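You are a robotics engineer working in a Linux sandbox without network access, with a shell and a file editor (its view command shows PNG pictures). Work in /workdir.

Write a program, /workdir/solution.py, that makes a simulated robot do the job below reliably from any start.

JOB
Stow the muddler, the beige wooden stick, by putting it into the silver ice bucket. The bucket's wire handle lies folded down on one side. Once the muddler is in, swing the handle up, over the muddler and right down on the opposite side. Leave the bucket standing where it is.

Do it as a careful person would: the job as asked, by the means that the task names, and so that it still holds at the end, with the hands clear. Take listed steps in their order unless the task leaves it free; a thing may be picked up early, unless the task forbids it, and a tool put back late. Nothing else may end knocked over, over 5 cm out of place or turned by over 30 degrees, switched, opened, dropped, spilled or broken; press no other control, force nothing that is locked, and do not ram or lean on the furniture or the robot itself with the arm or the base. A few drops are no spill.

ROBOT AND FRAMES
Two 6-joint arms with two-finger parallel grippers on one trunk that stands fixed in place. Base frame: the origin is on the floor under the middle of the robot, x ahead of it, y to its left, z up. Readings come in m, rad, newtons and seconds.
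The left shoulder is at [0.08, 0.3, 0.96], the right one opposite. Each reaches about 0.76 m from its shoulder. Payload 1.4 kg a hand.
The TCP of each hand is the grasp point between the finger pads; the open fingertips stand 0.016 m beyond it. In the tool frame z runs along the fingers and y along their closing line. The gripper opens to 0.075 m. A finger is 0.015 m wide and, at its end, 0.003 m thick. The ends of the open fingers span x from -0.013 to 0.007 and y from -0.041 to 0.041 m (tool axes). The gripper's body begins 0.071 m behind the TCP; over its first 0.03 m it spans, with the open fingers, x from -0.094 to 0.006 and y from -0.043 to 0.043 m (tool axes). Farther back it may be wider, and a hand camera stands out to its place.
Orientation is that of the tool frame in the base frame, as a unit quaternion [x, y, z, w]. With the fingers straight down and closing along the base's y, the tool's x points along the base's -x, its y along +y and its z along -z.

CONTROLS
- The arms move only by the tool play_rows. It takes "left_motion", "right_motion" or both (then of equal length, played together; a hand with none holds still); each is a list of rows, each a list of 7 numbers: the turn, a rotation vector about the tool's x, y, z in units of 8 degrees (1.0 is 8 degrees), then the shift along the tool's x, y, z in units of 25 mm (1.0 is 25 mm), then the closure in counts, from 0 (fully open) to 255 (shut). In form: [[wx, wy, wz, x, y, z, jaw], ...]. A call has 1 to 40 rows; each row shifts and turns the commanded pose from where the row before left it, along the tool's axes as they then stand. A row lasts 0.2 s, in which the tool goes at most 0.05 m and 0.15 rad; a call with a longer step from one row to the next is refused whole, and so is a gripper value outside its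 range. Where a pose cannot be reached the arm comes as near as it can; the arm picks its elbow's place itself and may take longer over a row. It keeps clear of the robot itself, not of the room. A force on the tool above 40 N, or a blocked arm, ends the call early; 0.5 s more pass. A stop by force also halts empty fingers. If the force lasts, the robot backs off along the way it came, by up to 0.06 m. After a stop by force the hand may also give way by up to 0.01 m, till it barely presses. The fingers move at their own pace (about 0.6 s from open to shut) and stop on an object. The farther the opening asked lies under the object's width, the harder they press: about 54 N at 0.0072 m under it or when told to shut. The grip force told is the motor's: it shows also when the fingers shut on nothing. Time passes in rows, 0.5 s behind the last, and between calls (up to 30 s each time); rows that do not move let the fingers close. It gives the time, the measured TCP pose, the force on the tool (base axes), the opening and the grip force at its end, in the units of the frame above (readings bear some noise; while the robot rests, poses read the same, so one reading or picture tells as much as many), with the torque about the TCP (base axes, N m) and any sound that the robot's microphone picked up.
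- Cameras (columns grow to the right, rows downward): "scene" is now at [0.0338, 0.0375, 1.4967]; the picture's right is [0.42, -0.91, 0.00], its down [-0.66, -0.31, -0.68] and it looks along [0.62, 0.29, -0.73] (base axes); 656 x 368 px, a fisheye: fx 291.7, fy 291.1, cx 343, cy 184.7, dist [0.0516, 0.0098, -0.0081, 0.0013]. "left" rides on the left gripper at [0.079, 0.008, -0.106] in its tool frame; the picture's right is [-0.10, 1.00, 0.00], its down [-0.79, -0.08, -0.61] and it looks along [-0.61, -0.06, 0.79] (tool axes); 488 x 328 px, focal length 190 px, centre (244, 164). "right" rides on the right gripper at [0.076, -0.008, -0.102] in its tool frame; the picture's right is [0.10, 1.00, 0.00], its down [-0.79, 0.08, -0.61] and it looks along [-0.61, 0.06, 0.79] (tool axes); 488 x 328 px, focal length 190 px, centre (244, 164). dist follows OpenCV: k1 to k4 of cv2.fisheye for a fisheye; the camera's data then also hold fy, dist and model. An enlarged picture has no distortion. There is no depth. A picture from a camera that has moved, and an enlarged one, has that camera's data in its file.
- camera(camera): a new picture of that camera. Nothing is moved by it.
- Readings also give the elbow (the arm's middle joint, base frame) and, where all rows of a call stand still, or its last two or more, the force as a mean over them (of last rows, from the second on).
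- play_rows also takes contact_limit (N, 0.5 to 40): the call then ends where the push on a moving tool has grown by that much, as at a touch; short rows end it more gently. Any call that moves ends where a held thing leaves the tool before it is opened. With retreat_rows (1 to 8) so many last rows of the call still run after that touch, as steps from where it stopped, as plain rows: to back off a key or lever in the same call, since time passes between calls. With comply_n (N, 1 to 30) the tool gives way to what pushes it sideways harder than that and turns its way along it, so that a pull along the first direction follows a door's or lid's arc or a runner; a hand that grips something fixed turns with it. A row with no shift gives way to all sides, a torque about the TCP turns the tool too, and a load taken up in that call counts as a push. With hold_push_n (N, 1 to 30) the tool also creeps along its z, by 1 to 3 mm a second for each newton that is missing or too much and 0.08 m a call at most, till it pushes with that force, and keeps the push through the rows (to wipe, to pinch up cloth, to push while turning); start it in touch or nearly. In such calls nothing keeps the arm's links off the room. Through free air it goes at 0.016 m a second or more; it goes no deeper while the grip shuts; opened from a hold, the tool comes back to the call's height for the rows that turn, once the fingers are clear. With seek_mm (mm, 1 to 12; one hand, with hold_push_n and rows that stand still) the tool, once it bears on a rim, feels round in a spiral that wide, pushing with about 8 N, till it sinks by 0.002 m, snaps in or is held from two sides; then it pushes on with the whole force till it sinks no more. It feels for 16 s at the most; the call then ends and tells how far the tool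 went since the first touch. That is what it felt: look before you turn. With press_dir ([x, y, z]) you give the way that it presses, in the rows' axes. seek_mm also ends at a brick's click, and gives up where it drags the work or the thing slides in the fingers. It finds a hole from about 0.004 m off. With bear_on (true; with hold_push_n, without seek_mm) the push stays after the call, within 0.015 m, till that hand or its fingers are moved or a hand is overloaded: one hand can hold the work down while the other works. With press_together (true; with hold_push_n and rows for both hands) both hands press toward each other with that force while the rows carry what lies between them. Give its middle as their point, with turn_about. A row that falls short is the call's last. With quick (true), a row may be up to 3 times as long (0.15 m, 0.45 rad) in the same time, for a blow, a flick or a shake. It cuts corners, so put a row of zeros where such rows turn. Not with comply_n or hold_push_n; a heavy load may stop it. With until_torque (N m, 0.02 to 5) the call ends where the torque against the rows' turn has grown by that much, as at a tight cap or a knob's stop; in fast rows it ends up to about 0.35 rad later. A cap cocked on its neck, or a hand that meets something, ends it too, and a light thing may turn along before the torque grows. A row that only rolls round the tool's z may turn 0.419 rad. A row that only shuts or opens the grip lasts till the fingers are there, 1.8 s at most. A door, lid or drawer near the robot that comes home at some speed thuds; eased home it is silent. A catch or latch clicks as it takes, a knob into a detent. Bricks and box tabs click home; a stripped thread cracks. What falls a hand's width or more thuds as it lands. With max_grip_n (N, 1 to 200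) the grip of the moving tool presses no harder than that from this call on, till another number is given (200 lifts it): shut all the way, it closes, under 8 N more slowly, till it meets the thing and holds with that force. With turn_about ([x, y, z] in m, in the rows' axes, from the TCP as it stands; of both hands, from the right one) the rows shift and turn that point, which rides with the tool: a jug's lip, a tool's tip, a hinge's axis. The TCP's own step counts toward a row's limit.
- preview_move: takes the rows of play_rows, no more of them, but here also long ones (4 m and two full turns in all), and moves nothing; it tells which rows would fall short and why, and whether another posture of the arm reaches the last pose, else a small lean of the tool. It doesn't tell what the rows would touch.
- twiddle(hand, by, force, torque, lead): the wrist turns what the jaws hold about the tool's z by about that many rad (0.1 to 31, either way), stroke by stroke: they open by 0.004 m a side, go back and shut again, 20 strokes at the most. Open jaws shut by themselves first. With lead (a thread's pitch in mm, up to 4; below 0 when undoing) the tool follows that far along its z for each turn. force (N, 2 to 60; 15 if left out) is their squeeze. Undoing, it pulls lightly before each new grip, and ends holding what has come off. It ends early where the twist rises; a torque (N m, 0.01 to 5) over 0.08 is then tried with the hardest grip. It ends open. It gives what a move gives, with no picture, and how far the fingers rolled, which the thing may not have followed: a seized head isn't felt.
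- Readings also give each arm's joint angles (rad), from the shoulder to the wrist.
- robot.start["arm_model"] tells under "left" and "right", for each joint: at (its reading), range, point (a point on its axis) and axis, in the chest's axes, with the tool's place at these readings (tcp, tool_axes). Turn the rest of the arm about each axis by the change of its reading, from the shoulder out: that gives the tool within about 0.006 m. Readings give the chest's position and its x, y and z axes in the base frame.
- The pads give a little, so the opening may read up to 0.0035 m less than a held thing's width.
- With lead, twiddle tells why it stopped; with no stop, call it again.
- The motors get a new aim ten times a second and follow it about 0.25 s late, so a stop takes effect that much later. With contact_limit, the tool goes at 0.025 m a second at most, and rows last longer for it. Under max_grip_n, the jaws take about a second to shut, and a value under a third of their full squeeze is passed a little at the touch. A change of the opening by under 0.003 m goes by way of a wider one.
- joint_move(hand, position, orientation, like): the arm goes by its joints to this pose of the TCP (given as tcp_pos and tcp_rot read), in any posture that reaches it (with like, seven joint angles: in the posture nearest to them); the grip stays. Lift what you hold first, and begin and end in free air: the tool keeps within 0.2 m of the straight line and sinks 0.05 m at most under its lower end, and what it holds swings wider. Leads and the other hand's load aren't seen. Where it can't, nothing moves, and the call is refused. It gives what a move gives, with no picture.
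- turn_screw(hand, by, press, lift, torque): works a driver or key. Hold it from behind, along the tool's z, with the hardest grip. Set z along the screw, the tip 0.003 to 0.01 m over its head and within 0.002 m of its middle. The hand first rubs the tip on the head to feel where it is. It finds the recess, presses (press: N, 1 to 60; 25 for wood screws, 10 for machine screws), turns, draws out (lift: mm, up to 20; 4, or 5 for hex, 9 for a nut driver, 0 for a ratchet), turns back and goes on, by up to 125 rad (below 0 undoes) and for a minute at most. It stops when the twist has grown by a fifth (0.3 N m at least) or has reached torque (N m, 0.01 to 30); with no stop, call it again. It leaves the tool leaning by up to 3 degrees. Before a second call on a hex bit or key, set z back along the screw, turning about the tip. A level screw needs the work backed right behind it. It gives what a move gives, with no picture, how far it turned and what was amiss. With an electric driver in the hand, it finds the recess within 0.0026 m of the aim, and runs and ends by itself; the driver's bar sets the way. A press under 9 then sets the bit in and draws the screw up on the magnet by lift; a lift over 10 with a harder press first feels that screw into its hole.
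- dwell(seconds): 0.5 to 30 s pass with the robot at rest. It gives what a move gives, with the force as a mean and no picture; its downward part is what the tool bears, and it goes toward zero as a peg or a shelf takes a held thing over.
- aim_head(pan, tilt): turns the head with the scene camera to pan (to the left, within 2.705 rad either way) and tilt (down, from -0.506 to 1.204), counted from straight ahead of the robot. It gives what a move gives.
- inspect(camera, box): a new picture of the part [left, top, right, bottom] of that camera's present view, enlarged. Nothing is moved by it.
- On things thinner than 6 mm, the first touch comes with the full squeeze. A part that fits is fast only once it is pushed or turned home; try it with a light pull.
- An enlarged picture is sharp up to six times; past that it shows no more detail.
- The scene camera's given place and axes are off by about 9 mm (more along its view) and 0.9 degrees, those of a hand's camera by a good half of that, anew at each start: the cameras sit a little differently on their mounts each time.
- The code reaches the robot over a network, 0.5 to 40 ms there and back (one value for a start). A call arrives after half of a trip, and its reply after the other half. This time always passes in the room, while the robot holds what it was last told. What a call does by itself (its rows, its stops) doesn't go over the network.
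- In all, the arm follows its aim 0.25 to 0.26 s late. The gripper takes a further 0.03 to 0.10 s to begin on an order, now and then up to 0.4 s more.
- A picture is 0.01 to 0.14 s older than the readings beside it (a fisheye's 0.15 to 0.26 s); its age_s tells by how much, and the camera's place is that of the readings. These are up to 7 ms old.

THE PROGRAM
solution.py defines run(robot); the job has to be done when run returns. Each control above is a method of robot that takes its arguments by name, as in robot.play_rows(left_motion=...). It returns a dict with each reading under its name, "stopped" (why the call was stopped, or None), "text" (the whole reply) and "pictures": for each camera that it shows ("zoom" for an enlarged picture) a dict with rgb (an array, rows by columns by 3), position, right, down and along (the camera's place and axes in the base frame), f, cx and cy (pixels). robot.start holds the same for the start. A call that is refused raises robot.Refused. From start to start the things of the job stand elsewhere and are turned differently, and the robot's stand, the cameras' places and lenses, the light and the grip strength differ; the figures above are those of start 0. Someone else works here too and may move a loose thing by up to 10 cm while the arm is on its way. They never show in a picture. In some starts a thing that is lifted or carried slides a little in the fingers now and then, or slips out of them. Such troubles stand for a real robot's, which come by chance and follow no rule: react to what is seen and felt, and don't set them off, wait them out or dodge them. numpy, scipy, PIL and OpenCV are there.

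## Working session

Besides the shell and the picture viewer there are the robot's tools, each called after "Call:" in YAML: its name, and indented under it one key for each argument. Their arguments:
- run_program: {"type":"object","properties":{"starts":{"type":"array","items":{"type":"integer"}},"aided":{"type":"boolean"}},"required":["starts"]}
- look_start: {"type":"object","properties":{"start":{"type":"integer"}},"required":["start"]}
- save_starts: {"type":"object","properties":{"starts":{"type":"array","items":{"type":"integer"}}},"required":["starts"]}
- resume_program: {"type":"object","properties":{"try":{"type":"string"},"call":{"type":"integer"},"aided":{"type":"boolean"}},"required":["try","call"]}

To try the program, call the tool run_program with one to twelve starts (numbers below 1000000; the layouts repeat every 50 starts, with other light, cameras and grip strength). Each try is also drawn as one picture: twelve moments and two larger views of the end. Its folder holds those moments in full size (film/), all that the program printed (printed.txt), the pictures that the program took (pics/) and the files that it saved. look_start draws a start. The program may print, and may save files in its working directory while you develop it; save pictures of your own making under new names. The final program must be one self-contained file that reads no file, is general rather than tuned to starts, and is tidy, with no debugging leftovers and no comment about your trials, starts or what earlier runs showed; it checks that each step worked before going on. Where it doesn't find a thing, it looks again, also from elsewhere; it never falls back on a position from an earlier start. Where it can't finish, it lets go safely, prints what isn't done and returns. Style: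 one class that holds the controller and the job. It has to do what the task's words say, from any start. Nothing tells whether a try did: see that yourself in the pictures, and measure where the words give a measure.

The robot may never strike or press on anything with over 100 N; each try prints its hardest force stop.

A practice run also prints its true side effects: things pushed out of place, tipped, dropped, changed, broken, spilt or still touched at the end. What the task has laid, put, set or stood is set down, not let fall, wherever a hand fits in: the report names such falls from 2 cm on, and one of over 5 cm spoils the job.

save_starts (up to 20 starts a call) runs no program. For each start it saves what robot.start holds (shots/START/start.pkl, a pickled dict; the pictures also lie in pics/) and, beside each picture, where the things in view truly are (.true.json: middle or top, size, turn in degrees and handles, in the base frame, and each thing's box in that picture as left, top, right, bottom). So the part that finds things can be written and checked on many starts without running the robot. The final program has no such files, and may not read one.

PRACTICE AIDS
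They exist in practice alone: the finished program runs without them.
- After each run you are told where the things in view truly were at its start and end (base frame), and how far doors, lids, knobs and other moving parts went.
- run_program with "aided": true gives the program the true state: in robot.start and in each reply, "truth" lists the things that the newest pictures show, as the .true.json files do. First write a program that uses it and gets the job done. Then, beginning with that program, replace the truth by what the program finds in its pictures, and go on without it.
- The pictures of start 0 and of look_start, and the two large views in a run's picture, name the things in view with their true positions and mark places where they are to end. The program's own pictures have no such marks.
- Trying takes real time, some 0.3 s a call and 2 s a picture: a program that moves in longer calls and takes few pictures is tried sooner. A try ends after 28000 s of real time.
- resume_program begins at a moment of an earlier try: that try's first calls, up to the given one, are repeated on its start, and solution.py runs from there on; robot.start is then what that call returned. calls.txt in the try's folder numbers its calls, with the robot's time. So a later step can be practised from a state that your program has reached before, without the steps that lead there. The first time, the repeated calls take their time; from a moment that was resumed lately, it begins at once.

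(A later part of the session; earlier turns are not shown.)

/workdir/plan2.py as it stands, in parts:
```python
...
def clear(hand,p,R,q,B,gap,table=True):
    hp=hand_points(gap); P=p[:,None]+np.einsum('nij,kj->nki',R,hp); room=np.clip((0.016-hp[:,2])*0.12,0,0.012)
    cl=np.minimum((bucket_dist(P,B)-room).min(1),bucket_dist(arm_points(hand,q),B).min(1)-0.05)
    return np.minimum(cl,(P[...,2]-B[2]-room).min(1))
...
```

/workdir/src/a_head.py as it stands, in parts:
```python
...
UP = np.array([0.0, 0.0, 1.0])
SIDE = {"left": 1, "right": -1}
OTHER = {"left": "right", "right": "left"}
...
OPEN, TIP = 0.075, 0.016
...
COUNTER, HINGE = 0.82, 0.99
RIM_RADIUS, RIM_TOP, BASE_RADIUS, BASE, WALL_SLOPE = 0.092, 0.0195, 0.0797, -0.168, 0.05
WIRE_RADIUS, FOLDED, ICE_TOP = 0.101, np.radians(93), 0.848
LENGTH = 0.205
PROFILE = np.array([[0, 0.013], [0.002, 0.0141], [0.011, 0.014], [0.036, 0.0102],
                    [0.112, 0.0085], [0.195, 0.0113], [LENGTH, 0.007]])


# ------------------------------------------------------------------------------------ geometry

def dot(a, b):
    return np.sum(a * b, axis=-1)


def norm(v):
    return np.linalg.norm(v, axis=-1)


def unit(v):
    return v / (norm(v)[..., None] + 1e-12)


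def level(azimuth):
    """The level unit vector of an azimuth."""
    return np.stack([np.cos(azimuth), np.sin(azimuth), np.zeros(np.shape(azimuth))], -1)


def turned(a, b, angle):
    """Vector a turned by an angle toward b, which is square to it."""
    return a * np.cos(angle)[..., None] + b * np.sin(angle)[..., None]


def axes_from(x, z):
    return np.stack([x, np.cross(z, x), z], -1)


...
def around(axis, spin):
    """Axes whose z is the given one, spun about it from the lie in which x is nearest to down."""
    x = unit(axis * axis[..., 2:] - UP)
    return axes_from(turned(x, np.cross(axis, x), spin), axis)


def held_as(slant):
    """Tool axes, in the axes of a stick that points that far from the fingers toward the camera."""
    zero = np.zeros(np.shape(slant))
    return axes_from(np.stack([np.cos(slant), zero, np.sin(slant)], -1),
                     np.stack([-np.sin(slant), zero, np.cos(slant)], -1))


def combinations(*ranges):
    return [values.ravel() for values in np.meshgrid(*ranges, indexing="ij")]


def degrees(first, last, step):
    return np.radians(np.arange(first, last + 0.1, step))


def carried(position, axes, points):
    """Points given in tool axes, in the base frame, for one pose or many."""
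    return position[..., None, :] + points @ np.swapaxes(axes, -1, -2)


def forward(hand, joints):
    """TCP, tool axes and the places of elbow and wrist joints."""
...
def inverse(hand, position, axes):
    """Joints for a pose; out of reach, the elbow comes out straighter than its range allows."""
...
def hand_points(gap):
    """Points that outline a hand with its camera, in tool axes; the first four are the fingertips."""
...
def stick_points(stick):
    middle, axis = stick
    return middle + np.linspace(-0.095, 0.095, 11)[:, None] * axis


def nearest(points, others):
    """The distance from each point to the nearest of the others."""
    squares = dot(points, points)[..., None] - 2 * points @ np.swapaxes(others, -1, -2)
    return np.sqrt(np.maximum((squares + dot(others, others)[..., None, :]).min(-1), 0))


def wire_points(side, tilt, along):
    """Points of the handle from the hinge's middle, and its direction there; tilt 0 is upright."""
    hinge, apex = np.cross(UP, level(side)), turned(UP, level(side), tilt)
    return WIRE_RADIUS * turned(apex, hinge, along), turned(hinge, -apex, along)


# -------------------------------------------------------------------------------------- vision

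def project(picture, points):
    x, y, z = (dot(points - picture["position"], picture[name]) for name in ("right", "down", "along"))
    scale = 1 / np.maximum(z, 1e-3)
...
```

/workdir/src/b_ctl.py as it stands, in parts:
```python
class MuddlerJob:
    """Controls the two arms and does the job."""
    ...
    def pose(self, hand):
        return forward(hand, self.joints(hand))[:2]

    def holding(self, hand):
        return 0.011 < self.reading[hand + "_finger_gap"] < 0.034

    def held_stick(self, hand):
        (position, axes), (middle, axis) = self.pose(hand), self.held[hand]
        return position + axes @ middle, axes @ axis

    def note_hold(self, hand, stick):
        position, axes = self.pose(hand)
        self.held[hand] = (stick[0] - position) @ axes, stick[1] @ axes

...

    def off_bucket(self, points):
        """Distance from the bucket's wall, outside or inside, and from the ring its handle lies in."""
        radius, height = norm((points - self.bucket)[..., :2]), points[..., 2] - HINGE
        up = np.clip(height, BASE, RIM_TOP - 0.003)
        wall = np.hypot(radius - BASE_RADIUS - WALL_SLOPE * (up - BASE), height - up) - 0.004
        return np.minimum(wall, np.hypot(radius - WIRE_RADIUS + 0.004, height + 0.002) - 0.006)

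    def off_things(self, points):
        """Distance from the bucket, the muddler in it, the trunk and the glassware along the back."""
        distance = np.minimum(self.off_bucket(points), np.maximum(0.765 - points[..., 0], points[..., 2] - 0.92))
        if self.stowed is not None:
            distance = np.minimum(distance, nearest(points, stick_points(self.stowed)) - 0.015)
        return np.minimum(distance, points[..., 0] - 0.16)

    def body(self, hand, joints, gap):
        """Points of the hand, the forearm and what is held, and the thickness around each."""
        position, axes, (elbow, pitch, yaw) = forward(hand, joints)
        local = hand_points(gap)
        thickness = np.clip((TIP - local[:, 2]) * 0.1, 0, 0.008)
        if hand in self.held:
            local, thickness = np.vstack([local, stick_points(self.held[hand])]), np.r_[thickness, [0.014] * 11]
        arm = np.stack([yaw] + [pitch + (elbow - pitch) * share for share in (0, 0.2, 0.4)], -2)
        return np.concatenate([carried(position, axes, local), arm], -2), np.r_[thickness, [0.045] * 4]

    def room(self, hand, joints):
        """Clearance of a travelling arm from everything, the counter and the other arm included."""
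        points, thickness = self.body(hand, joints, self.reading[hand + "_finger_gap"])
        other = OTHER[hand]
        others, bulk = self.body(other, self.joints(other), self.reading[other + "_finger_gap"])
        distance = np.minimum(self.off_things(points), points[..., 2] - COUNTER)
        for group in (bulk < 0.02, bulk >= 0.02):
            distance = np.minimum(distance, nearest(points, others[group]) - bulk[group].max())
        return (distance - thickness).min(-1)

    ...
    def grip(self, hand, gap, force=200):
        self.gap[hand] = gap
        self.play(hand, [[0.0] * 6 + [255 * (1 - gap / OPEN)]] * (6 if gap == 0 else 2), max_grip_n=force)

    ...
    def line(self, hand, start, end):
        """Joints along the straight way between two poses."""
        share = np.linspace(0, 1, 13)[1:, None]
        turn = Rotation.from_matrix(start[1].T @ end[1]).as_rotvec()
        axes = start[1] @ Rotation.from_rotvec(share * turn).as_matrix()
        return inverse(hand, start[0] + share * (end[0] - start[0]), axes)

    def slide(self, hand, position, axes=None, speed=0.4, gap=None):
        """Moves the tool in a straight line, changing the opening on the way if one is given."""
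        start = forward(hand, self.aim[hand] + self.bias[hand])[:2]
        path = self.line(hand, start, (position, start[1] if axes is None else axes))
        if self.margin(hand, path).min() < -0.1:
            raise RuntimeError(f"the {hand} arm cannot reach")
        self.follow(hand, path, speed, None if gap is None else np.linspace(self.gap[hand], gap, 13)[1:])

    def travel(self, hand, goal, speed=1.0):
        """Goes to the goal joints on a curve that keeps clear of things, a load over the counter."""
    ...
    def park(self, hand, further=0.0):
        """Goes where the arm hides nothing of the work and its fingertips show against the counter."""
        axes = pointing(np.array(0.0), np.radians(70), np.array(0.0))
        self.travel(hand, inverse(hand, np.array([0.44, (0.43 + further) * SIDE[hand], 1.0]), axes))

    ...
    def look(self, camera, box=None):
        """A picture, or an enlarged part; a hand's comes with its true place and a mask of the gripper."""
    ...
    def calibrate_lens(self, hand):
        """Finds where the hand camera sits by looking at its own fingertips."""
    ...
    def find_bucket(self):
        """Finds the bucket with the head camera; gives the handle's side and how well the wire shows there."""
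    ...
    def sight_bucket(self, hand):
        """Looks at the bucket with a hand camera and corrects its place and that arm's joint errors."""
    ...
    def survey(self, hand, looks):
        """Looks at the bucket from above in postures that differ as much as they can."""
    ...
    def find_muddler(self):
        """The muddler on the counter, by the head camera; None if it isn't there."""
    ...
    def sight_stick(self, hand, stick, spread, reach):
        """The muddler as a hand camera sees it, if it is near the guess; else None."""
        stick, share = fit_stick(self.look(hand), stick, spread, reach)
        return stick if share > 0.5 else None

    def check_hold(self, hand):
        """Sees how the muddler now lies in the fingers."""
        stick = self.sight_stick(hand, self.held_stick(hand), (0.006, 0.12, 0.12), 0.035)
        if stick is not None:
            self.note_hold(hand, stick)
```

```bash
cd /workdir && cat plan.py && cat plan2.py && cat plan3.py
```

```text
from kin import *
import json
def truth(s):
    T={}
    for c in ['left','right','scene']:
        for t in json.load(open(f'shots/{s}/pics/000_{c}.true.json'))['things']: T[t['name']]=t
    return T
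def hand_points(gap):
    g=gap/2; pts=[]
    for z,xl,th in ((0.004,-0.018,0.006),(-0.012,-0.03,0.01),(-0.033,-0.052,0.015),(-0.056,-0.094,0.02),(-0.07,-0.094,0.02)):
        for x in np.linspace(xl,0.006,int((0.006-xl)/0.025)+2):
            pts+= [(x,s*(g+th),z) for s in (-1,1)]
    pts+=[(x,y,z) for x in (-0.094,-0.06,-0.027,0.006) for y in (-0.044,0,0.044) for z in (-0.075,-0.095)]
    pts+=[(-0.044+0.03*np.cos(a),0.03*np.sin(a),z) for a in np.arange(6)*np.pi/3 for z in (-0.12,-0.15,-0.18)]
    pts+=[(x,0,-0.113) for x in (0.015,0.035,0.055)]
    pts+=[(0.086+dx,y,-0.115+dz) for dx,dz in ((0.016,0),(-0.016,0),(0,0.016),(0,-0.016)) for y in (-0.018,0.018)]
    return np.array(pts)
def seg_dist(P,A,B):
    d=B-A; t=np.clip(dot(P-A,d)/dot(d,d),0,1); return np.linalg.norm(P-A-t[...,None]*d,axis=-1)
def bucket_dist(P,B):
    r=np.hypot(P[...,0]-B[0],P[...,1]-B[1]); z=P[...,2]-B[2]
    t=np.clip(((r-0.072)*0.018+z*0.186)/(0.018**2+0.186**2),0,1)
    return np.hypot(r-0.072-0.018*t,z-0.186*t)-0.004
def arm_points(hand,q):
    J=fk(hand,q)[2]; E,P,W=J[...,1,:],J[...,2,:],J[...,3,:]
    return np.stack([W,P]+[P+(E-P)*t for t in (0.2,0.4,0.6)],-2)
RW=0.101
def swing_frames(C,e,th,al,psi,gam,flip):
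    a=np.cross(UP,e); c=lambda v: np.cos(v)[...,None]; s=lambda v: np.sin(v)[...,None]
    th,al,psi,gam=np.broadcast_arrays(*[np.radians(v) for v in (th,al,psi,gam)])
    u=s(th)*e+c(th)*UP; b=-c(th)*e+s(th)*UP; m=c(al)*a+s(al)*u; t=-s(al)*a+c(al)*u
    f=-m*c(psi)-b*s(psi); y=flip*(b*c(psi)-m*s(psi)); z=f*c(gam)+t*s(gam)
    return C+RW*m,np.stack([np.cross(y,z),y,z],-1),u
THETA=np.array([93,80,67,55,43,30,15,0,-15,-30,-42,-52,-60,-68])
PSI=np.arange(-140,61,10.); GAM=np.arange(-60,61,12.)
def plan_swing(B,e,verbose=False):
    C=B+[0,0,0.17]; a=np.cross(UP,e); out=[]
    psi,gam=[v.ravel() for v in np.meshgrid(PSI,GAM,indexing='ij')]
    near=(np.abs(psi[:,None]-psi)<=20)&(np.abs(gam[:,None]-gam)<=12)
    for hand in SIDE:
      for al in (30,45,60,75,90,105,120,135,150):
        for flip in (1,-1):
            cost=None; back=[]; Q=[]
            for k,th in enumerate(THETA):
                W,R,u=swing_frames(C,e,th,al,psi,gam,flip)
                gap=np.interp(th,[43,80],[0.012,0.06]); depth=np.interp(th,[55,80],[0.014,0.004])
                g=np.array([-0.004,-flip*(gap/2-0.002)*(th>45),0.016-depth])
                p=W-R@g; q,slack=ik(hand,p,R)
                mg=np.minimum(np.minimum(q-LOW,HIGH-q).min(-1),slack*8)
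                ok=mg>0.08
                if th>40: ok&=(psi>=-20)&(psi<=50)
                if th>70: ok&=(psi>=-10)&(np.abs(gam)<=48)
                if cost is not None: ok&=(near&np.isfinite(cost)).any(1)
                i=np.flatnonzero(ok); c=np.full(len(psi),np.inf)
                if len(i)==0: break
                hp=hand_points(gap); P=p[i,None]+np.einsum('nij,kj->nki',R[i],hp)
                room=np.clip((0.016-hp[:,2])*0.12,0,0.012)
                cl=(bucket_dist(P,B)-room).min(1)
                cl=np.minimum(cl,bucket_dist(arm_points(hand,q[i]),B).min(1)-0.05)
                d=P[:,hp[:,2]<-0.03]-C; x=d@a; y=np.maximum(d@u[0],0); rr=np.hypot(x,y)+1e-9
                wire=np.linalg.norm(d-RW*(x[...,None]*a+y[...,None]*u[0])/rr[...,None],axis=-1).min(1)-0.012
                cl=np.minimum(cl,wire)
                c[i]=np.where(cl>0,0.03/mg[i]+0.3*np.exp(-cl/0.004)+(th>70)*((gam[i]/30)**2+((psi[i]-20)/40)**2)*0.6,np.inf)
                if cost is not None:
                    step=((q[i,None]-Q[-1][None])**2).sum(-1)
                    tot=np.where(near[i]&(step<0.35),cost+2*step,np.inf); b=np.zeros(len(psi),int); b[i]=tot.argmin(1); c[i]+=tot.min(1); back.append(b)
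                if not np.isfinite(c).any(): break
                cost=c; Q.append(q)
                if th<=-30:
                    j=[cost.argmin()]
                    for b in back[::-1]: j.append(b[j[-1]])
                    j=j[::-1]
                    out.append((cost.min()+0.25*(th+68)+6*(1/np.sin(np.radians(al))-1),hand,al,flip,th,psi[j],gam[j],np.array([Q[n][m] for n,m in enumerate(j)])))
    out.sort(key=lambda o:o[0]); return out
if __name__=='__main__':
    import time
    np.set_printoptions(precision=2,suppress=True,linewidth=200)
    for s in range(40):
        T=truth(s); b=T['ice bucket']; B=np.array([*b['centre'][:2],0.82]); az=np.radians(b['yaw']-90); e=np.array([np.cos(az),np.sin(az),0])
        t=time.time(); o=plan_swing(B,e)
        print(s,B[:2],(b['yaw']+90)%360-180,'%.1fs'%(time.time()-t),*( ['%.1f'%o[0][0],*o[0][1:5],o[0][5][[0,4,7,-1]],o[0][6][[0,4,7,-1]],np.ptp(o[0][7],axis=0)] if o else ['NONE']))
from plan import *
def stick_frames(d,ref,spin,sig,flip):
    """d: toward foot; ref: unit, perpendicular to d; tool z = cos sig d + sin sig (ref spun about d)"""
    c=lambda v: np.cos(np.radians(v))[...,None]; s=lambda v: np.sin(np.radians(v))[...,None]
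    n=ref*c(spin)+np.cross(d,ref)*s(spin); z=d*c(sig)+n*s(sig); x=np.asarray(flip)[...,None]*(d*s(sig)-n*c(sig))
    return np.stack([x,np.cross(z,x),z],-1)
def mg_(hand,p,R):
    q,slack=ik(hand,p,R); return q,np.minimum(np.minimum(q-LOW,HIGH-q).min(-1),slack*8)
def clear(hand,p,R,q,B,gap,table=True):
    hp=hand_points(gap); P=p[:,None]+np.einsum('nij,kj->nki',R,hp); room=np.clip((0.016-hp[:,2])*0.12,0,0.012)
    cl=np.minimum((bucket_dist(P,B)-room).min(1),bucket_dist(arm_points(hand,q),B).min(1)-0.05)
    return np.minimum(cl,(P[...,2]-B[2]-room).min(1))
def places(hand,B,sig,flip,lam=35,G=0.185):
    phi,om=[v.ravel() for v in np.meshgrid(np.arange(0,360,15.),np.arange(0,360,15.))]
    f=np.stack([np.cos(np.radians(phi)),np.sin(np.radians(phi)),0*phi],-1); l=np.radians(lam)
    d=f*np.sin(l)-UP*np.cos(l); ref=-f*np.cos(l)-UP*np.sin(l)
    R=stick_frames(d,ref,om,sig+0*om,flip); p=B+f*0.046+UP*0.036-G*d
    q,mg=mg_(hand,p,R); q2,mg2=mg_(hand,p+UP*0.06,R); q3,mg3=mg_(hand,p+UP*0.18,R)
    i=np.flatnonzero(np.minimum(mg,mg2)>0.08)
    if not len(i): return []
    cl=clear(hand,p[i],R[i],q[i],B,0.04)
    return [(round(c,3),phi[j],om[j],round(mg[j],2),round(mg3[j],2),q[j]) for j,c in zip(i,cl) if c>0]
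def picks(hand,B,M,yaw,sig,flip):
    out=[]
    for end in (0,180):
        a=np.radians(yaw+end); d=np.array([np.cos(a),np.sin(a),0]); rho=np.arange(-30,31,5.)
        R=stick_frames(d,-UP,rho,sig+0*rho,flip); p=np.tile(M-d*0.082+UP*0.006,(len(rho),1))
        q,mg=mg_(hand,p,R); q2,mg2=mg_(hand,p+UP*0.04,R); i=np.flatnonzero(np.minimum(mg,mg2)>0.08)
        if len(i):
            cl=clear(hand,p[i]+UP*0.015,R[i],q[i],B+UP*0,0.05)
            out+=[(abs(rho[j]),end) for j,c in zip(i,cl) if c>0.0]
    return sorted(out)
if __name__=='__main__':
  np.set_printoptions(precision=2,suppress=True,linewidth=200)
  for s in range(40):
    T=truth(s); b=T['ice bucket']; B=np.array([*b['centre'][:2],0.82]); m=T['muddler']; M=np.array(m['centre'])
    txt=''
    for hand in ('right','left'):
      for flip in (1,-1):
        for sig in (45,60,75,90,105,120):
            pk=picks(hand,B,M,m['yaw'],sig,flip); pl=places(hand,B,sig,flip)
            if pk and pl: txt+=f' {hand[0]}{flip*sig}:rho{pk[0][0]:.0f},n{len(pl)},{sum(p[4]>0.08 for p in pl)}'
    print(s,B[:2],M[:2],m['yaw']%180,txt)
  for s in (0,16,26,34):
    T=truth(s); b=T['ice bucket']; B=np.array([*b['centre'][:2],0.82]); print(B)
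    for hand in ('right','left'):
      print(hand,[(flip*sig,len(pl),sum(p[4]>0.08 for p in pl)) for flip in (1,-1) for sig in (15,30,45,60,75,90,105,120) for pl in [places(hand,B,sig,flip)] if pl])
from plan import truth,hand_points,arm_points
from kin import *
from plan2 import stick_frames,mg_
def bucket_dist(P,B):
    r=np.hypot(P[...,0]-B[0],P[...,1]-B[1]); z=P[...,2]-0.82
    t=np.clip(z/0.187,0,1); return np.hypot(r-0.078-0.011*t,z-0.187*t)-0.0045
def room(hand,q,B,gap):
    p,R,_=fk(hand,q); hp=hand_points(gap); P=p[:,None]+np.einsum('nij,kj->nki',R,hp); pad=np.clip((0.016-hp[:,2])*0.12,0,0.012)
    return np.minimum((bucket_dist(P,B)-pad).min(1),bucket_dist(arm_points(hand,q),B).min(1)-0.05),(P[:,hp[:,2]<-0.05,2]-0.82).min(1)
def picks(hand,B,M,d0):
    end,g,sig,flip,rho=[v.ravel() for v in np.meshgrid([1,-1],[0.1,0.12,0.14,0.16,0.18],np.arange(35,106,5.),[1,-1],np.arange(-60,61,5.))]
    d=end[:,None]*d0; R=stick_frames(d,-UP,rho,sig,flip); p=M+d*(0.1025-g)[:,None]+UP*0.003
    q,mg=mg_(hand,p,R); mg=np.minimum(mg,mg_(hand,p+UP*0.04-0.02*R[...,2],R)[1]); i=np.flatnonzero(mg>0.1)
    if not len(i): return []
    cl,low=room(hand,q[i],B,0.05); i=i[(cl>0.008)&(low>0.018)]
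    c=(rho[i]/20)**2+((g[i]-0.115)/0.05)**2+0.1/mg[i]+((sig[i]-75)/60)**2; i=i[np.argsort(c)]
    return [(end[j],g[j],sig[j],flip[j],rho[j],round(mg[j],2)) for j in i]
if __name__=='__main__':
  for s in range(40):
    T=truth(s); b=T['ice bucket']; B=np.array(b['centre']); m=T['muddler']; M=np.array(m['centre']); a=np.radians(m['yaw']); d=np.array([np.cos(a),np.sin(a),0])
    print(s,B[:2],M[:2],m['yaw']%180,*[(h[0],*map(float,o[0]),'min',float(min(abs(x[4]) for x in o))) for h in ('right','left') for o in [picks(h,B,M,d)] if o])
```

View /workdir/start0/pics/000_scene.png

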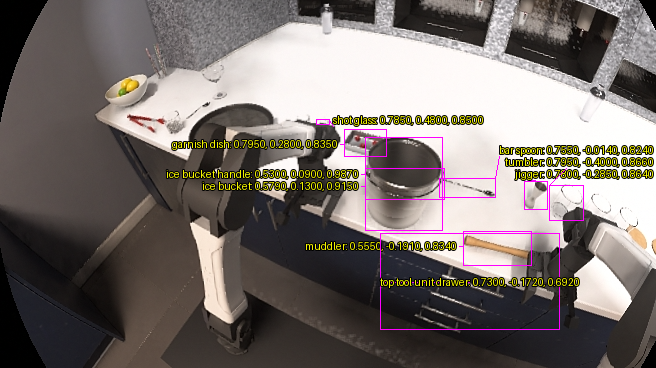

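```bash
cd /workdir && ls runs runs/014_start1 && cat mont.py && cat summ.py && python3 -c "
import json
print(json.dumps(json.load(open('shots/0/pics/000_scene.true.json')))[:3000])"; cat runs/014_start1/printed.txt | head -50
```

```text
runs:
003_start0
004_start0
005_start4
006_start4
007_start4
008_start4
009_start0
010_start10
011_start10
012_start10
013_start1
013_start15
013_start25
013_start3
013_start31
013_start7
014_start1
014_start25
014_start7

runs/014_start1:
calls.txt
data.pkl
film
film.png
log.txt
pics
printed.txt
solution.py
import sys,glob
from PIL import Image,ImageDraw
out=sys.argv[1]; cols=int(sys.argv[2]); w=int(sys.argv[3]); fs=sys.argv[4:]
ims=[Image.open(f).convert('RGB') for f in fs]
ims=[i.resize((w,int(i.height*w/i.width)),Image.LANCZOS) for i in ims]
h=max(i.height for i in ims)
W=Image.new('RGB',(w*cols,h*((len(ims)+cols-1)//cols)))
for k,(i,f) in enumerate(zip(ims,fs)):
    ImageDraw.Draw(i).text((3,3),'/'.join(f.split('/')[-3:]).replace('/pics','').replace('.png',''),fill=(255,0,255)); W.paste(i,(k%cols*w,k//cols*h))
W.save(out)
import json,pickle,sys
for s in range(40):
    T={}
    for c in ['left','right','scene']:
        for t in json.load(open(f'shots/{s}/pics/000_{c}.true.json'))['things']: T[t['name']]=t
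    d=pickle.load(open(f'shots/{s}/start.pkl','rb'))
    m=T.get('muddler');b=T.get('ice bucket');h=T.get('ice bucket handle')
    print(s,'M',m and (m['centre'],m['size'],m['yaw'],m['handles']),'B',b and (b['centre'],b['size'],b['yaw'],b['foot_top_z']),'H',h and (h['handles'],h['axis'],h['pivot'][2],h['now'],h['shut_open']),d['head pan, tilt'])
{"time_s": 0.0, "things": [{"name": "muddler", "centre": [0.555, -0.191, 0.834], "size": [0.205, 0.028, 0.028], "yaw": 97.0, "tilt": 0, "foot_top_z": [0.82, 0.848], "handles": [[0.56, -0.232, 0.832]], "box": [463, 231, 531, 265]}, {"name": "ice bucket", "centre": [0.579, 0.13, 0.915], "size": [0.19, 0.187, 0.19], "yaw": -50.0, "tilt": 0, "foot_top_z": [0.82, 1.01], "box": [365, 137, 442, 230]}, {"name": "ice bucket handle", "centre": [0.53, 0.09, 0.987], "handles": [[0.502, 0.065, 0.985]], "moves": "turns", "axis": [0.65, -0.76, 0.0], "pivot": [0.579, 0.13, 0.99], "now": 93.0, "shut_open": [93.0, -93.0], "box": [365, 168, 444, 199]}, {"name": "jigger", "centre": [0.78, -0.285, 0.864], "size": [0.044, 0.042, 0.088], "yaw": -90.0, "tilt": 0, "foot_top_z": [0.82, 0.908], "box": [524, 181, 547, 209]}, {"name": "top tool unit drawer", "centre": [0.73, -0.172, 0.692], "handles": [[0.484, -0.172, 0.709]], "moves": "slides", "axis": [-1.0, 0.0, 0.0], "now": 0.0, "shut_open": [0.0, 0.475], "box": [380, 233, 559, 329]}, {"name": "garnish dish", "centre": [0.795, 0.28, 0.835], "size": [0.2, 0.09, 0.03], "yaw": -88.0, "tilt": 0, "foot_top_z": [0.82, 0.85], "box": [344, 129, 386, 156]}, {"name": "tumbler", "centre": [0.795, -0.4, 0.866], "size": [0.08, 0.078, 0.092], "yaw": -90.0, "tilt": 0, "foot_top_z": [0.82, 0.912], "box": [549, 185, 583, 220]}, {"name": "shot glass", "centre": [0.785, 0.48, 0.85], "size": [0.05, 0.049, 0.06], "yaw": -90.0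, "tilt": 0, "foot_top_z": [0.82, 0.88], "box": [316, 119, 329, 124]}, {"name": "bar spoon", "centre": [0.755, -0.014, 0.824], "size": [0.29, 0.024, 0.007], "yaw": -88.0, "tilt": 0, "foot_top_z": [0.82, 0.827], "handles": [[0.753, 0.029, 0.823]], "box": [439, 178, 495, 197]}]}
```

```bash
cd /workdir && python3 - <<'EOF'
import re
s=open('src/a_head.py').read()
s=s.replace('''

# -------------------------------------------------------------------------------------- vision
''','''

def pick_pose(stick, end, station, slant, tilt):
    """The hand astride the lying muddler, its lower finger close by and down at the counter."""
    free = np.multiply.outer(end, stick[1])
    frame = around(free, tilt + np.pi * (slant > 0))
    axes, closing, rising = frame @ held_as(slant), frame[..., 1], frame[..., 0] * np.sign(frame[..., 2:, 0])
    position = stick[0] + free * station[..., None] + closing * np.clip(3 * closing[..., 2:], -1, 1) * 0.009
    lowest = carried(position, axes, hand_points(PICK_GAP)[:12])[..., 2].min(-1) - (stick[0][2] - 0.013)
    lift = (0.002 - 0.008 * np.abs(np.sin(tilt)) - lowest) / rising[..., 2]
    return position + rising * lift[..., None], axes, rising


def end_pose(stick, end, slant, spin):
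    """The hand that pinches one end of the muddler."""
    free = stick[1] * end[..., None]
    return stick[0] + free * (LENGTH / 2 - END_HOLD), around(-free, spin) @ held_as(slant)


def entry_pose(hold, share, azimuth, spin, first_lean):
    """The hand, from the hinge's middle, a share of the way on which it leans the muddler into the bucket."""
    middle, axis = hold
    axis = axis * np.sign(middle @ axis)
    down = turned(-UP, level(azimuth), first_lean + (LEAN - first_lean) * share)
    axes = around(down, spin) @ around(axis, np.array(0.0)).T
    foot = level(azimuth) * np.interp(share, [0, 0.8, 1], [-0.03, 0.043, FOOT_OUT])[..., None]
    foot = foot + UP * (0.055 + (FOOT_HEIGHT - HINGE - 0.055) * share)[..., None]
    return foot - axes @ (middle + axis * LENGTH / 2), axes


def handle_gap(tilt):
    return np.interp(tilt, np.radians([50, 80]), [0.012, 0.06]) * (tilt > PINCH_AT)


def handle_pose(side, along, flip, tilt, roll, skew):
    """The hand, from the hinge's middle, with the wire on its lower fingertip or, later, in its pinch.

    roll turns it about the wire from pointing at the hinge's middle, skew about its closing line.
    """
    below = np.maximum(tilt - FOLDED, 0)
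    point, tangent = wire_points(side, tilt - below, along)
    inward, onward = -unit(point), turned(-level(side), UP, tilt - below)
    fingers, closing = turned(inward, -onward, roll), turned(onward, inward, roll)
    z = turned(fingers, tangent, skew)
    x = flip * np.cross(closing, z)
    corner = TIP * z + x * (0.0005 + 0.0055 * np.clip(3 * dot(x, fingers), -1, 1))[..., None] - 0.0055 * fingers
    deeper = np.interp(tilt, np.radians([55, 73]), [1, 0])[..., None]
    wire = corner + deeper * (0.002 * z - 0.004 * x - corner)
    wire = wire - closing * np.maximum(handle_gap(tilt) / 2 - 0.002, 0)[..., None]
    return point - wire - UP * (WIRE_RADIUS * below)[..., None], axes_from(x, z)


# -------------------------------------------------------------------------------------- vision
''')
s=s.replace('''[LENGTH, 0.007]])

''','''[LENGTH, 0.007]])

# How the work is done. The muddler's foot goes near the far wall, so that its top stays under the handle.
PICK_GAP, END_HOLD = 0.048, 0.022
LEAN, FOOT_OUT, FOOT_HEIGHT = np.radians(32), 0.058, 0.858
SWING = np.radians([103, 93, 82, 73, 64, 55, 48, 32, 16, 0, -15, -30, -42, -52, -60, -68])
PINCH_AT = np.radians(49)

''',1)
open('src/a_head.py','w').write(s)
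s=open('src/b_ctl.py').read()
old=s[s.index('    def off_bucket'):s.index('    def body(')]
new='''    def off_things(self, points, folded=True):
        """Distance from the bucket's wall and folded handle, the muddler in it, the trunk and the glassware."""
        radius, height = norm((points - self.bucket)[..., :2]), points[..., 2] - HINGE
        up = np.clip(height, BASE, RIM_TOP - 0.003)
        distances = [np.hypot(radius - BASE_RADIUS - WALL_SLOPE * (up - BASE), height - up) - 0.004,
                     np.maximum(0.765 - points[..., 0], points[..., 2] - 0.92), points[..., 0] - 0.16]
        if folded:
            distances.append(np.hypot(radius - WIRE_RADIUS + 0.004, height + 0.002) - 0.006)
        if self.stowed is not None:
            distances.append(nearest(points, stick_points(self.stowed)) - 0.015)
        return np.min(distances, 0)

'''
s=s.replace(old,new)
s=s.replace('''    def body(self, hand, joints, gap):
        """Points of the hand, the forearm and what is held, and the thickness around each."""''','''    def body(self, hand, joints, gap, hold=None):
        """Points of the hand, what it holds and the forearm, and the thickness around each."""''')
s=s.replace('''        if hand in self.held:
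            local, thickness = np.vstack([local, stick_points(self.held[hand])]), np.r_[thickness, [0.014] * 11]''','''        if hold is not None:
            local, thickness = np.vstack([local, stick_points(hold)]), np.r_[thickness, [0.014] * 11]''')
s=s.replace('''self.body(hand, joints, self.reading[hand + "_finger_gap"])''','''self.body(hand, joints, self.reading[hand + "_finger_gap"], self.held.get(hand))''')
s=s.replace('''self.body(other, self.joints(other), self.reading[other + "_finger_gap"])''','''self.body(other, self.joints(other), self.reading[other + "_finger_gap"], self.held.get(other))''')
open('src/b_ctl.py','w').write(s)
EOF
cat > src/c_job.py <<'EOF'

    # ------------------------------------------------------------------------ taking the muddler

    def plan_pick(self, hand, stick):
        """The most upright grasp of the lying muddler that leaves one end free for the other hand."""
        slants = np.r_[degrees(35, 105, 5), degrees(-105, -35, 5)]
        choices = combinations([1, -1], np.arange(-0.08, 0.001, 0.02), slants, degrees(-50, 50, 5))
        _, station, slant, tilt = choices
        position, axes, rising = pick_pose(stick, *choices)
        joints = np.stack([inverse(hand, position + rising * height, axes) for height in (0, 0.05)], 1)
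        margin = self.margin(hand, joints).min(1)
        able = np.flatnonzero(margin > 0.06)
        points, thickness = self.body(hand, joints[able], PICK_GAP)
        room = (self.off_things(points) - thickness).min((1, 2))
        height = (points[:, 0, thickness > 0.006, 2] - thickness[thickness > 0.006]).min(1) - COUNTER
        cost = (tilt / 0.35)**2 + ((station + 0.02) / 0.05)**2 + (np.abs(slant) - 1.3)**2
        cost = cost[able] + 0.1 / margin[able] + np.exp((0.015 - room) / 0.006) + np.exp((0.012 - height) / 0.005)
        cost[(room < 0.005) | (height < 0.006)] = np.inf
        if not np.isfinite(cost).any():
            return np.inf, None
        return cost.min(), [choice[able[cost.argmin()]] for choice in choices]

    def sight_lying(self, hand, stick):
        """The lying muddler as a hand camera sees it, also if it has been moved a little; else None."""
        picture, (middle, axis) = self.look(hand), stick
        for spread, reach in (((0.005, 0.08, 0.015), 0.03), ((0.05, 0.5, 0.015), 0.12)):
            fits = [fit_stick(picture, (middle, way * axis), spread, reach) for way in (1, -1)]
            (seen, direction), share = max(fits, key=lambda fit: fit[1])
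            if share > 0.6 and abs(seen[2] - COUNTER - 0.013) < 0.012:
                return np.r_[seen[:2], (seen[2] + COUNTER + 0.013) / 2], unit(direction * [1, 1, 0])
        return None

    def pick(self, hand):
        """Lifts the muddler from the counter, looking at it on the way down in case it is moved."""
        stick = None
        for _ in range(7):
            if stick is None:
                self.park(hand)
                stick = self.find_muddler()
            if stick is None:
                raise RuntimeError("the muddler is not to be seen")
            plan = self.plan_pick(hand, stick)[1]
            if plan is None:
                raise RuntimeError("the muddler lies out of reach")
            self.grip(hand, PICK_GAP)
            for height in (0.05, 0.028, 0.0):
                position, axes, rising = pick_pose(stick, *plan)
                if height == 0.05:
                    self.travel(hand, inverse(hand, position + rising * height, axes))
                else:
                    self.slide(hand, position + rising * height, axes, 0.3)
                expected, stick = stick, self.sight_lying(hand, stick)
                if stick is None or norm(stick_points(stick) - stick_points(expected)).max() > 0.008 + 0.3 * height:
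                    break
            else:
                self.slide(hand, position + axes[:, 1] * ((stick[0] - position) @ axes[:, 1]), speed=0.1, gap=0.028)
                self.grip(hand, 0)
                if self.holding(hand):
                    self.note_hold(hand, stick)
                    self.slide(hand, self.pose(hand)[0] + 0.05 * UP, speed=0.3)
                    self.check_hold(hand)
                    return
                self.grip(hand, PICK_GAP)
            self.slide(hand, position + rising * 0.05)
        raise RuntimeError("the muddler could not be picked up")

    def plan_handover(self, giver, slant):
        """Joints for the giver, and the end and spin at which the other hand takes the muddler."""
        taker, (middle, axis) = OTHER[giver], self.held[giver]
        joints = self.random.uniform([-1, -0.6, 0.6, -1.35, -1.35, -1.9], [1, 1.4, 2.6, 1.35, 1.35, 1.9], (400000, 6))
        position, axes, _ = forward(giver, joints)
        centres = position + axes @ middle
        near = np.all((centres > [0.5, -0.3, 0.9]) & (centres < [0.7, 0.3, 1.16]), 1)
        joints, position, axes, centres = (np.repeat(part[near], 6, 0) for part in (joints, position, axes, centres))
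        end, spin = self.random.choice([1, -1], len(joints)), self.random.uniform(-np.pi, np.pi, len(joints))
        taking, taking_axes = end_pose((centres, axes @ axis), end, slant, spin)
        giving = np.stack([joints, inverse(giver, position - 0.045 * axes[..., 2], axes)], 1)
        taking = np.stack([inverse(taker, taking - back * taking_axes[..., 2], taking_axes) for back in (0, 0.05)], 1)
        margin = np.minimum(self.margin(giver, giving).min(1), self.margin(taker, taking).min(1))
        able = np.flatnonzero(margin > 0.12)[:3000]
        first, thickness = self.body(giver, giving[able, 0], PICK_GAP)
        second = self.body(taker, taking[able, 0], PICK_GAP)[0]
        apart = (nearest(first, second) - thickness).min(1) - 0.008
        room = np.inf
        for hand, poses, hold in ((giver, giving, self.held[giver]), (taker, taking, None)):
            points, thickness = self.body(hand, poses[able], PICK_GAP, hold)
            room = np.minimum(room, (np.minimum(self.off_things(points), points[..., 2] - COUNTER) - thickness).min((1, 2)))
        cost = 0.3 / margin[able] + np.exp((0.025 - apart) / 0.008) + np.exp((0.025 - room) / 0.008)
        cost += (centres[able, 2] - COUNTER) / 0.1 + np.maximum(0.58 - centres[able, 0], 0) / 0.04
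        if len(able) == 0 or cost.min() > 20:
            raise RuntimeError("no way to pass the muddler from hand to hand")
        best = able[cost.argmin()]
        return joints[best], end[best], spin[best]

    def hand_over(self, giver, slant):
        """Passes the muddler to the other hand, which takes it by one end."""
        taker = OTHER[giver]
        goal, end, spin = self.plan_handover(giver, slant)
        self.travel(giver, goal, 0.7)
        self.check_hold(giver)
        stick = self.held_stick(giver)
        self.grip(taker, PICK_GAP)
        for back in (0.05, 0.02, 0.0):
            position, axes = end_pose(stick, end, slant, spin)
            if back == 0.05:
                self.travel(taker, inverse(taker, position - back * axes[:, 2], axes))
            else:
                self.slide(taker, position - back * axes[:, 2], axes, 0.3)
            stick = self.sight_stick(taker, stick, (0.005, 0.04, 0.04), 0.03) or stick
        self.grip(taker, 0)
        if not self.holding(taker):
            raise RuntimeError(f"the {taker} hand missed the muddler")
        self.note_hold(taker, stick)
        del self.held[giver]
        self.grip(giver, PICK_GAP)
        position, axes = self.pose(giver)
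        self.slide(giver, position - 0.045 * axes[:, 2])
        self.park(giver)
        self.check_hold(taker)

    # ----------------------------------------------------------------------------- putting it in

    def plan_entry(self, hand, hold):
        """The cost of the best way to lean the muddler in, with its azimuth, spin and first lean."""
        choices = [choice[:, None] for choice in combinations(self.side + degrees(0, 350, 10), degrees(0, 350, 10),
                                                              degrees(35, 75, 10))]
        position, axes = entry_pose(hold, np.linspace(0, 1, 9), *choices)
        joints = inverse(hand, self.bucket + position, axes)
        leaving = inverse(hand, self.bucket + position[:, -1] - 0.04 * axes[:, -1, :, 2], axes[:, -1])
        joints = np.concatenate([joints, leaving[:, None]], 1)
        margin = self.margin(hand, joints).min(1)
        able = np.flatnonzero(margin > 0.05)
        points, thickness = self.body(hand, joints[able], PICK_GAP)
        room = (self.off_things(points) - thickness).min((1, 2), initial=1)
        cost = 0.15 / margin[able] + np.exp((0.015 - room) / 0.006) + choices[2][able, 0]
        cost += 0.7 * np.cos(choices[0][able, 0] - self.side)**4
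        if len(able) == 0:
            return np.inf, None
        return cost.min(), [choice[able[cost.argmin()], 0] for choice in choices]

    def best_slant(self, hand):
        """How the muddler should point from the fingers, so that it can be put in."""
        def cost(slant):
            axis = np.array([np.sin(slant), 0, np.cos(slant)])
            return self.plan_entry(hand, (axis * (LENGTH / 2 - END_HOLD), axis))[0] + slant
        return min(degrees(20, 60, 10), key=cost)

    def put_in(self, hand):
        """Leans the held muddler into the bucket, sets its foot down and lets go."""
        def path(*shares):
            position, axes = entry_pose(self.held[hand], np.linspace(*shares, 8), *plan)
            return inverse(hand, self.bucket + position, axes)

        for _ in range(4):
            cost, plan = self.plan_entry(hand, self.held[hand])
            if cost > 20:
                raise RuntimeError("no way to lean the muddler into the bucket")
            self.travel(hand, path(0, 0)[0], 0.7)
            bucket, axis = self.bucket, self.held[hand][1]
            self.check_hold(hand)
            self.sight_bucket(hand)
            if norm(self.bucket - bucket) < 0.015 and norm(self.held[hand][1] - axis) < 0.1:
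                break
        for shares in ((0, 0.4), (0.4, 0.75)):
            self.follow(hand, path(*shares), 0.4)
            self.check_hold(hand)
            self.sight_bucket(hand)
        self.follow(hand, path(0.75, 1), 0.2)
        stick = self.held_stick(hand)
        del self.held[hand]
        self.grip(hand, self.reading[hand + "_finger_gap"] + 0.008)
        self.grip(hand, PICK_GAP)
        position, axes = self.pose(hand)
        self.slide(hand, position - 0.04 * axes[:, 2])
        self.stowed = self.sight_stick(hand, stick, (0.015, 0.2, 0.2), 0.05)
        if self.stowed is None:
            raise RuntimeError("the muddler is not seen in the bucket")

    # -------------------------------------------------------------------------------- the handle

    def swing_course(self, hand, along, flip):
        """The cheapest run of rolls and skews through the swing, for one hand and hold; None if there is none."""
        roll, skew = combinations(degrees(-140, 60, 10), degrees(-60, 60, 12))
        near = (np.abs(roll[:, None] - roll) < 0.36) & (np.abs(skew[:, None] - skew) < 0.22)
        costs, courses, before, best = None, None, None, (np.inf, None)
        for tilt in SWING:
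            position, axes = handle_pose(self.side, along, flip, tilt, roll, skew)
            joints = inverse(hand, self.bucket + position, axes)
            margin = self.margin(hand, joints)
            if tilt in SWING[[0, -1]]:
                margin = np.minimum(margin, self.margin(hand, inverse(hand, self.bucket + position - 0.03 * axes[..., 2], axes)))
            able = margin > 0.08
            if tilt > 0.7:
                able &= (roll > -0.2) & (roll < 0.9) & (np.abs(skew) < 0.85)
            if costs is not None:
                able &= near[:, before[0]].any(1)
            able = np.flatnonzero(able)
            points, thickness = self.body(hand, joints[able], max(handle_gap(tilt), 0.012))
            room = self.off_things(points, folded=False) - thickness
            wire = self.bucket + wire_points(self.side, min(tilt, FOLDED), degrees(-90, 90, 6))[0]
            room = np.minimum(room, np.where(thickness > 0.004, nearest(points, wire) - thickness - 0.004, 1)).min(1)
            cost = np.where(room > 0, 0.03 / margin[able] + 0.3 * np.exp(-np.maximum(room, 0) / 0.004), np.inf)
            if tilt > 1.2:
                cost += 0.5 * ((skew[able] / 0.5)**2 + ((roll[able] - 0.35) / 0.7)**2)
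            course = able[:, None]
            if costs is not None and len(able):
                steps = nearest(joints[able][:, None], before[1][:, None, None]).T[0]**2
                totals = np.where(near[np.ix_(able, before[0])] & (steps < 0.35), costs + 2 * steps, np.inf)
                cost, course = cost + totals.min(1), np.hstack([courses[totals.argmin(1)], course])
            open_ = np.isfinite(cost)
            if not open_.any():
                break
            costs, courses, before = cost[open_], course[open_], (able[open_], joints[able[open_]])
            if tilt < -0.5:
                total = costs.min() + 14 * (tilt - SWING[-1]) + 6 * (1 / np.cos(along) - 1)
                course = courses[costs.argmin()]
                best = min(best, (total, (hand, along, flip, SWING[:len(course)], roll[course], skew[course])),
                           key=lambda entry: entry[0])
        return best

    def swing(self):
        """Raises the handle on a fingertip, then carries it over and down in a light pinch."""
        plans = [self.swing_course(hand, along, flip) for hand in SIDE for along in degrees(-45, 45, 15) for flip in (1, -1)]
        plan = min(plans, key=lambda entry: entry[0])[1]
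        if plan is None:
            raise RuntimeError("the handle is out of reach")
        hand, along, flip, tilts, rolls, skews = plan

        def poses(first, last):
            tilt = np.linspace(first, last, 30)
            roll, skew = (np.interp(-tilt, -tilts, ndimage.gaussian_filter1d(turns, 0.6)) for turns in (rolls, skews))
            position, axes = handle_pose(self.side, along, flip, tilt, roll, skew)
            return self.bucket + position, axes

        self.park(OTHER[hand])
        self.grip(hand, float(handle_gap(tilts[0])))
        for back, up in ((0.04, 0.05), (0.03, 0.0), (0.012, 0.0)):
            position, axes = (part[0] for part in poses(tilts[0], tilts[0]))
            position = position - back * unit(axes[:, 2] * [1, 1, 0]) + up * UP
            if up:
                self.travel(hand, inverse(hand, position, axes))
            else:
                self.slide(hand, position, axes, 0.3)
            self.sight_bucket(hand)
        self.slide(hand, *(part[0] for part in poses(tilts[0], tilts[0])), 0.2)
        self.follow(hand, inverse(hand, *poses(tilts[0], PINCH_AT + 0.01)), 0.2,
                    handle_gap(np.linspace(tilts[0], PINCH_AT + 0.01, 30)))
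        self.grip(hand, 0, 2)
        self.follow(hand, inverse(hand, *poses(PINCH_AT, tilts[-1])), 0.4)
        self.grip(hand, 0.012)
        position, axes = self.pose(hand)
        self.slide(hand, position - 0.03 * axes[:, 2], speed=0.2)
        self.park(hand)

    # ----------------------------------------------------------------------------------- the job

    def run(self):
        for hand in SIDE:
            self.calibrate_lens(hand)
        self.side = self.find_bucket()[0]
        for hand in SIDE:
            self.survey(hand, 3)
            self.park(hand)
        self.pick("right")
        self.hand_over("right", self.best_slant("left"))
        self.put_in("left")
        self.swing()
        self.find_bucket()


def run(robot):
    MuddlerJob(robot).run()
EOF
cat > src/d_dbg.py <<'EOF'


# ---- debugging wrapper
import time, traceback, pickle, functools
np.set_printoptions(precision=4, suppress=True, linewidth=220)
_log = open("log.txt", "w")
_depth = [0]
def L(*a):
    print("  " * _depth[0], *a, file=_log, flush=True)
def fmt(v):
    if isinstance(v, (tuple, list)): return "(" + ", ".join(fmt(x) for x in v) + ")"
    if isinstance(v, dict): return "{..}"
    if isinstance(v, (float, np.floating)): return "%.4f" % v
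    if isinstance(v, np.ndarray) and v.size > 20: return "arr%s" % (v.shape,)
    return str(v)
class Spy:
    def __init__(s, robot):
        s.r, s.start, s.Refused, s.n, s.truth, s.pics = robot, robot.start, robot.Refused, 0, {}, 0
        s.note(robot.start)
    def note(s, r):
        for t in r.get("truth", []) or []: s.truth[t["name"]] = t
    def __getattr__(s, name):
        def call(**k):
            r = getattr(s.r, name)(**k); s.n += 1; s.note(r)
            if r.get("stopped") or "out of reach" in r["text"] or "sound" in r["text"].lower(): L("!!", s.n, name, r.get("stopped"), [l for l in r["text"].split("\n") if "reach" in l or "sound" in l.lower()])
            return r
        return call
def true_stick(job):
    t = job.robot.truth.get("muddler")
    return t and (t["centre"], t["yaw"], t["tilt"])
def wrap(name, extra=None, head=False):
    f = getattr(MuddlerJob, name)
    def g(self, *a, **k):
        if head: L(">", name, fmt(a), "call", self.robot.n, "t", self.reading["t"]); _depth[0] += 1
        t0 = time.process_time()
        try: r = f(self, *a, **k)
        finally:
            if head: _depth[0] -= 1
        L("<" if head else "-", name, "#%d" % self.robot.n, fmt(r) if r is not None or not head else "", extra(self, *a, **k) if extra else "", "%.1fs" % (time.process_time() - t0))
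        return r
    setattr(MuddlerJob, name, g)
def binfo(s, *a):
    t, h = s.robot.truth.get("ice bucket"), s.robot.truth.get("ice bucket handle")
    return "B %s true %s side %s bias %s" % (s.bucket[:2], t and (t["centre"], (t["yaw"] + 90) % 360 - 180, t["tilt"], h and h["now"]), s.side is not None and round(np.degrees(s.side)), np.degrees(s.bias[a[0]]).round(1) if a else "")
_fs, _fb = fit_stick, fit_bucket
shares = []
def fit_stick(*a):
    r = _fs(*a); shares.append(round(r[1], 2)); return r
def fit_bucket(*a):
    r = _fb(*a); shares.append(round(float(r[2]), 2)); return r
def sh():
    r = list(shares); shares.clear(); return r
for n in ("pick", "hand_over", "put_in", "swing", "survey"): wrap(n, head=True)
wrap("calibrate_lens", lambda s, h: s.lens_shift[h])
wrap("find_bucket", lambda s, *a: (binfo(s), sh())); wrap("sight_bucket", lambda s, h: (binfo(s, h), sh()))
for n in ("find_muddler", "sight_lying", "sight_stick"): wrap(n, lambda s, *a: ("true", true_stick(s), sh()))
wrap("check_hold", lambda s, h: fmt(s.held.get(h)))
for n in ("plan_pick", "plan_handover", "plan_entry", "best_slant"): wrap(n)
wrap("grip", lambda s, h, *a: (h, a, s.reading[h + "_finger_gap"], s.reading[h + "_gripper_force"], "F", s.reading[h + "_force"]))
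_sc = MuddlerJob.swing_course
def sc(s, *a):
    r = _sc(s, *a)
    if r[1] is not None and r[0] < sc.best: sc.best = r[0]; L("course %.1f" % r[0], r[1][0], np.degrees(r[1][1]).round(), r[1][2], np.degrees(r[1][3][-1]).round(), np.degrees(r[1][4]).round().astype(int), np.degrees(r[1][5]).round().astype(int))
    return r
sc.best = np.inf
MuddlerJob.swing_course = sc
_follow = MuddlerJob.follow
def follow(s, hand, path, *a, **k):
    _follow(s, hand, path, *a, **k)
    want = forward(hand, s.aim[hand] + s.bias[hand])[0]
    L(". follow", hand, "#%d" % s.robot.n, want.round(3), "err", ((s.pose(hand)[0] - want) * 1000).round(1), "F", s.reading[hand + "_force"], "gap", s.reading[hand + "_finger_gap"])
MuddlerJob.follow = follow
def run(robot):
    job = MuddlerJob(Spy(robot))
    try: job.run()
    except Exception: L(traceback.format_exc()); print(traceback.format_exc()[-300:])
    L("END t", job.reading["t"], "calls", job.robot.n)
EOF
cat > mk.sh <<'EOF'
#!/bin/bash
cd /workdir
if [ "$1" = final ]; then cat src/a_head.py src/b_ctl.py src/c_job.py > solution.py; else cat src/a_head.py src/b_ctl.py src/c_job.py src/d_dbg.py $1 > solution.py; fi
cat src/a_head.py src/b_ctl.py src/c_job.py > job.py
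python3 -m py_compile solution.py
EOF
chmod +x mk.sh; ./mk.sh
cat > off.py <<'EOF'
from job import *
import pickle,json,time,sys
np.set_printoptions(precision=3,suppress=True,linewidth=200)
def truth(s):
    T={}
    for c in ['left','right','scene']:
        for t in json.load(open(f'shots/{s}/pics/000_{c}.true.json'))['things']: T[t['name']]=t
    return T
class R: pass
def mk(s):
    r=R(); r.start=pickle.load(open(f'shots/{s}/start.pkl','rb')); j=MuddlerJob(r); T=truth(s); b=T['ice bucket']; m=T['muddler']
    j.state[12:]=b['centre'][:2]; j.side=np.radians(b['yaw']-90)
    return j,(np.r_[m['centre'][:2],0.833],level(np.radians(m['yaw']+180.)))
if __name__=='__main__':
  for s in map(int,sys.argv[1:]):
    j,stick=mk(s); t=time.time()
    c,p=j.plan_pick('right',stick); pos,ax,_=pick_pose(stick,*p); j.held['right']=((stick[0]-pos)@ax*[1,0,1],stick[1]@ax)
    t1=time.time(); sl=j.best_slant('left'); a=np.array([np.sin(sl),0,np.cos(sl)]); ce,pe=j.plan_entry('left',(a*0.08,a)); t2=time.time()
    try: g,e,sp=j.plan_handover('right',sl); h=(forward('right',g)[0],e==p[0])
    except RuntimeError as x: h=x
    t3=time.time()
    plans=[j.swing_course(hand,al,fl) for hand in SIDE for al in degrees(-45,45,15) for fl in (1,-1)]; c2,pl=min(plans,key=lambda e:e[0])
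    print(s,j.bucket[:2],'pick %.1f'%c,p[0],'%.2f'%p[1],np.degrees(p[2:]),'slant %.0f %.1f'%(np.degrees(sl),ce),np.degrees(pe)%360,h,'swing %.1f'%c2,pl and (pl[0],round(np.degrees(pl[1])),pl[2],round(np.degrees(pl[3][-1]))),np.diff([t,t1,t2,t3,time.time()]).round(1))
EOF
python3 off.py 0 1 2 3 4 5 6 7 8 9
```

```text
0 [0.579 0.13 ] pick 0.5 -1 -0.02 [80. -5.] slant 20 2.2 [330.   0.  35.] (array([ 0.575, -0.302,  0.918]), np.True_) swing 2.3 ('left', -15, 1, -68) [0.2 2.4 2.8 1.8]
1 [0.605 0.106] pick 0.3 -1 -0.02 [-60.   0.] slant 20 2.4 [313.   0.  45.] (array([ 0.607, -0.077,  1.044]), np.True_) swing 1.8 ('left', 0, 1, -68) [0.1 2.4 2.5 2. ]
2 [0.495 0.022] pick 0.2 1 -0.02 [-65.   0.] slant 20 2.8 [298.   0.  35.] (array([ 0.697, -0.064,  1.054]), np.True_) swing 2.6 ('left', 15, -1, -68) [0.1 2.5 2.6 0.8]
3 [0.585 0.082] pick 0.3 1 -0.02 [-60.   0.] slant 20 2.1 [339.   0.  35.] (array([ 0.59 , -0.237,  1.074]), np.True_) swing 2.4 ('right', 0, 1, -68) [0.1 2.5 2.6 1.7]
4 [0.57  0.088] pick 0.2 -1 -0.02 [-65.   0.] slant 20 2.4 [310.   0.  45.] (array([ 0.589, -0.08 ,  1.07 ]), np.True_) swing 1.8 ('left', 0, 1, -68) [0.1 2.4 2.6 2.2]
5 [0.572 0.001] pick 0.2 1 -0.02 [-65.   0.] slant 20 2.3 [303.   0.  45.] (array([ 0.597, -0.149,  1.062]), np.True_) swing 1.9 ('right', 0, -1, -68) [0.1 2.  2.7 2.3]
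6 [0.578 0.186] pick 0.3 1 -0.02 [-65.   5.] slant 20 2.2 [329.   0.  35.] (array([ 0.589, -0.163,  0.946]), np.True_) swing 2.4 ('left', -15, 1, -68) [0.1 2.2 2.6 1.7]
7 [ 0.579 -0.057] pick 0.4 1 -0.02 [-55.  -5.] slant 20 2.9 [314.   0.  45.] (array([ 0.611, -0.118,  1.085]), np.True_) swing 2.1 ('left', 0, -1, -68) [0.1 1.8 2.5 1.6]
8 [0.606 0.161] pick 0.5 -1 -0.02 [75. 10.] slant 20 2.4 [320.   0.  45.] (array([ 0.59 , -0.261,  0.917]), np.True_) swing 1.8 ('left', 0, 1, -68) [0.1 2.2 2.5 1.9]
9 [0.584 0.076] pick 0.3 1 -0.02 [-65.  -5.] slant 20 2.1 [335.   0.  35.] (array([ 0.589, -0.08 ,  1.07 ]), np.True_) swing 2.5 ('right', 0, 1, -68) [0.1 2.  2.4 1.8]
```

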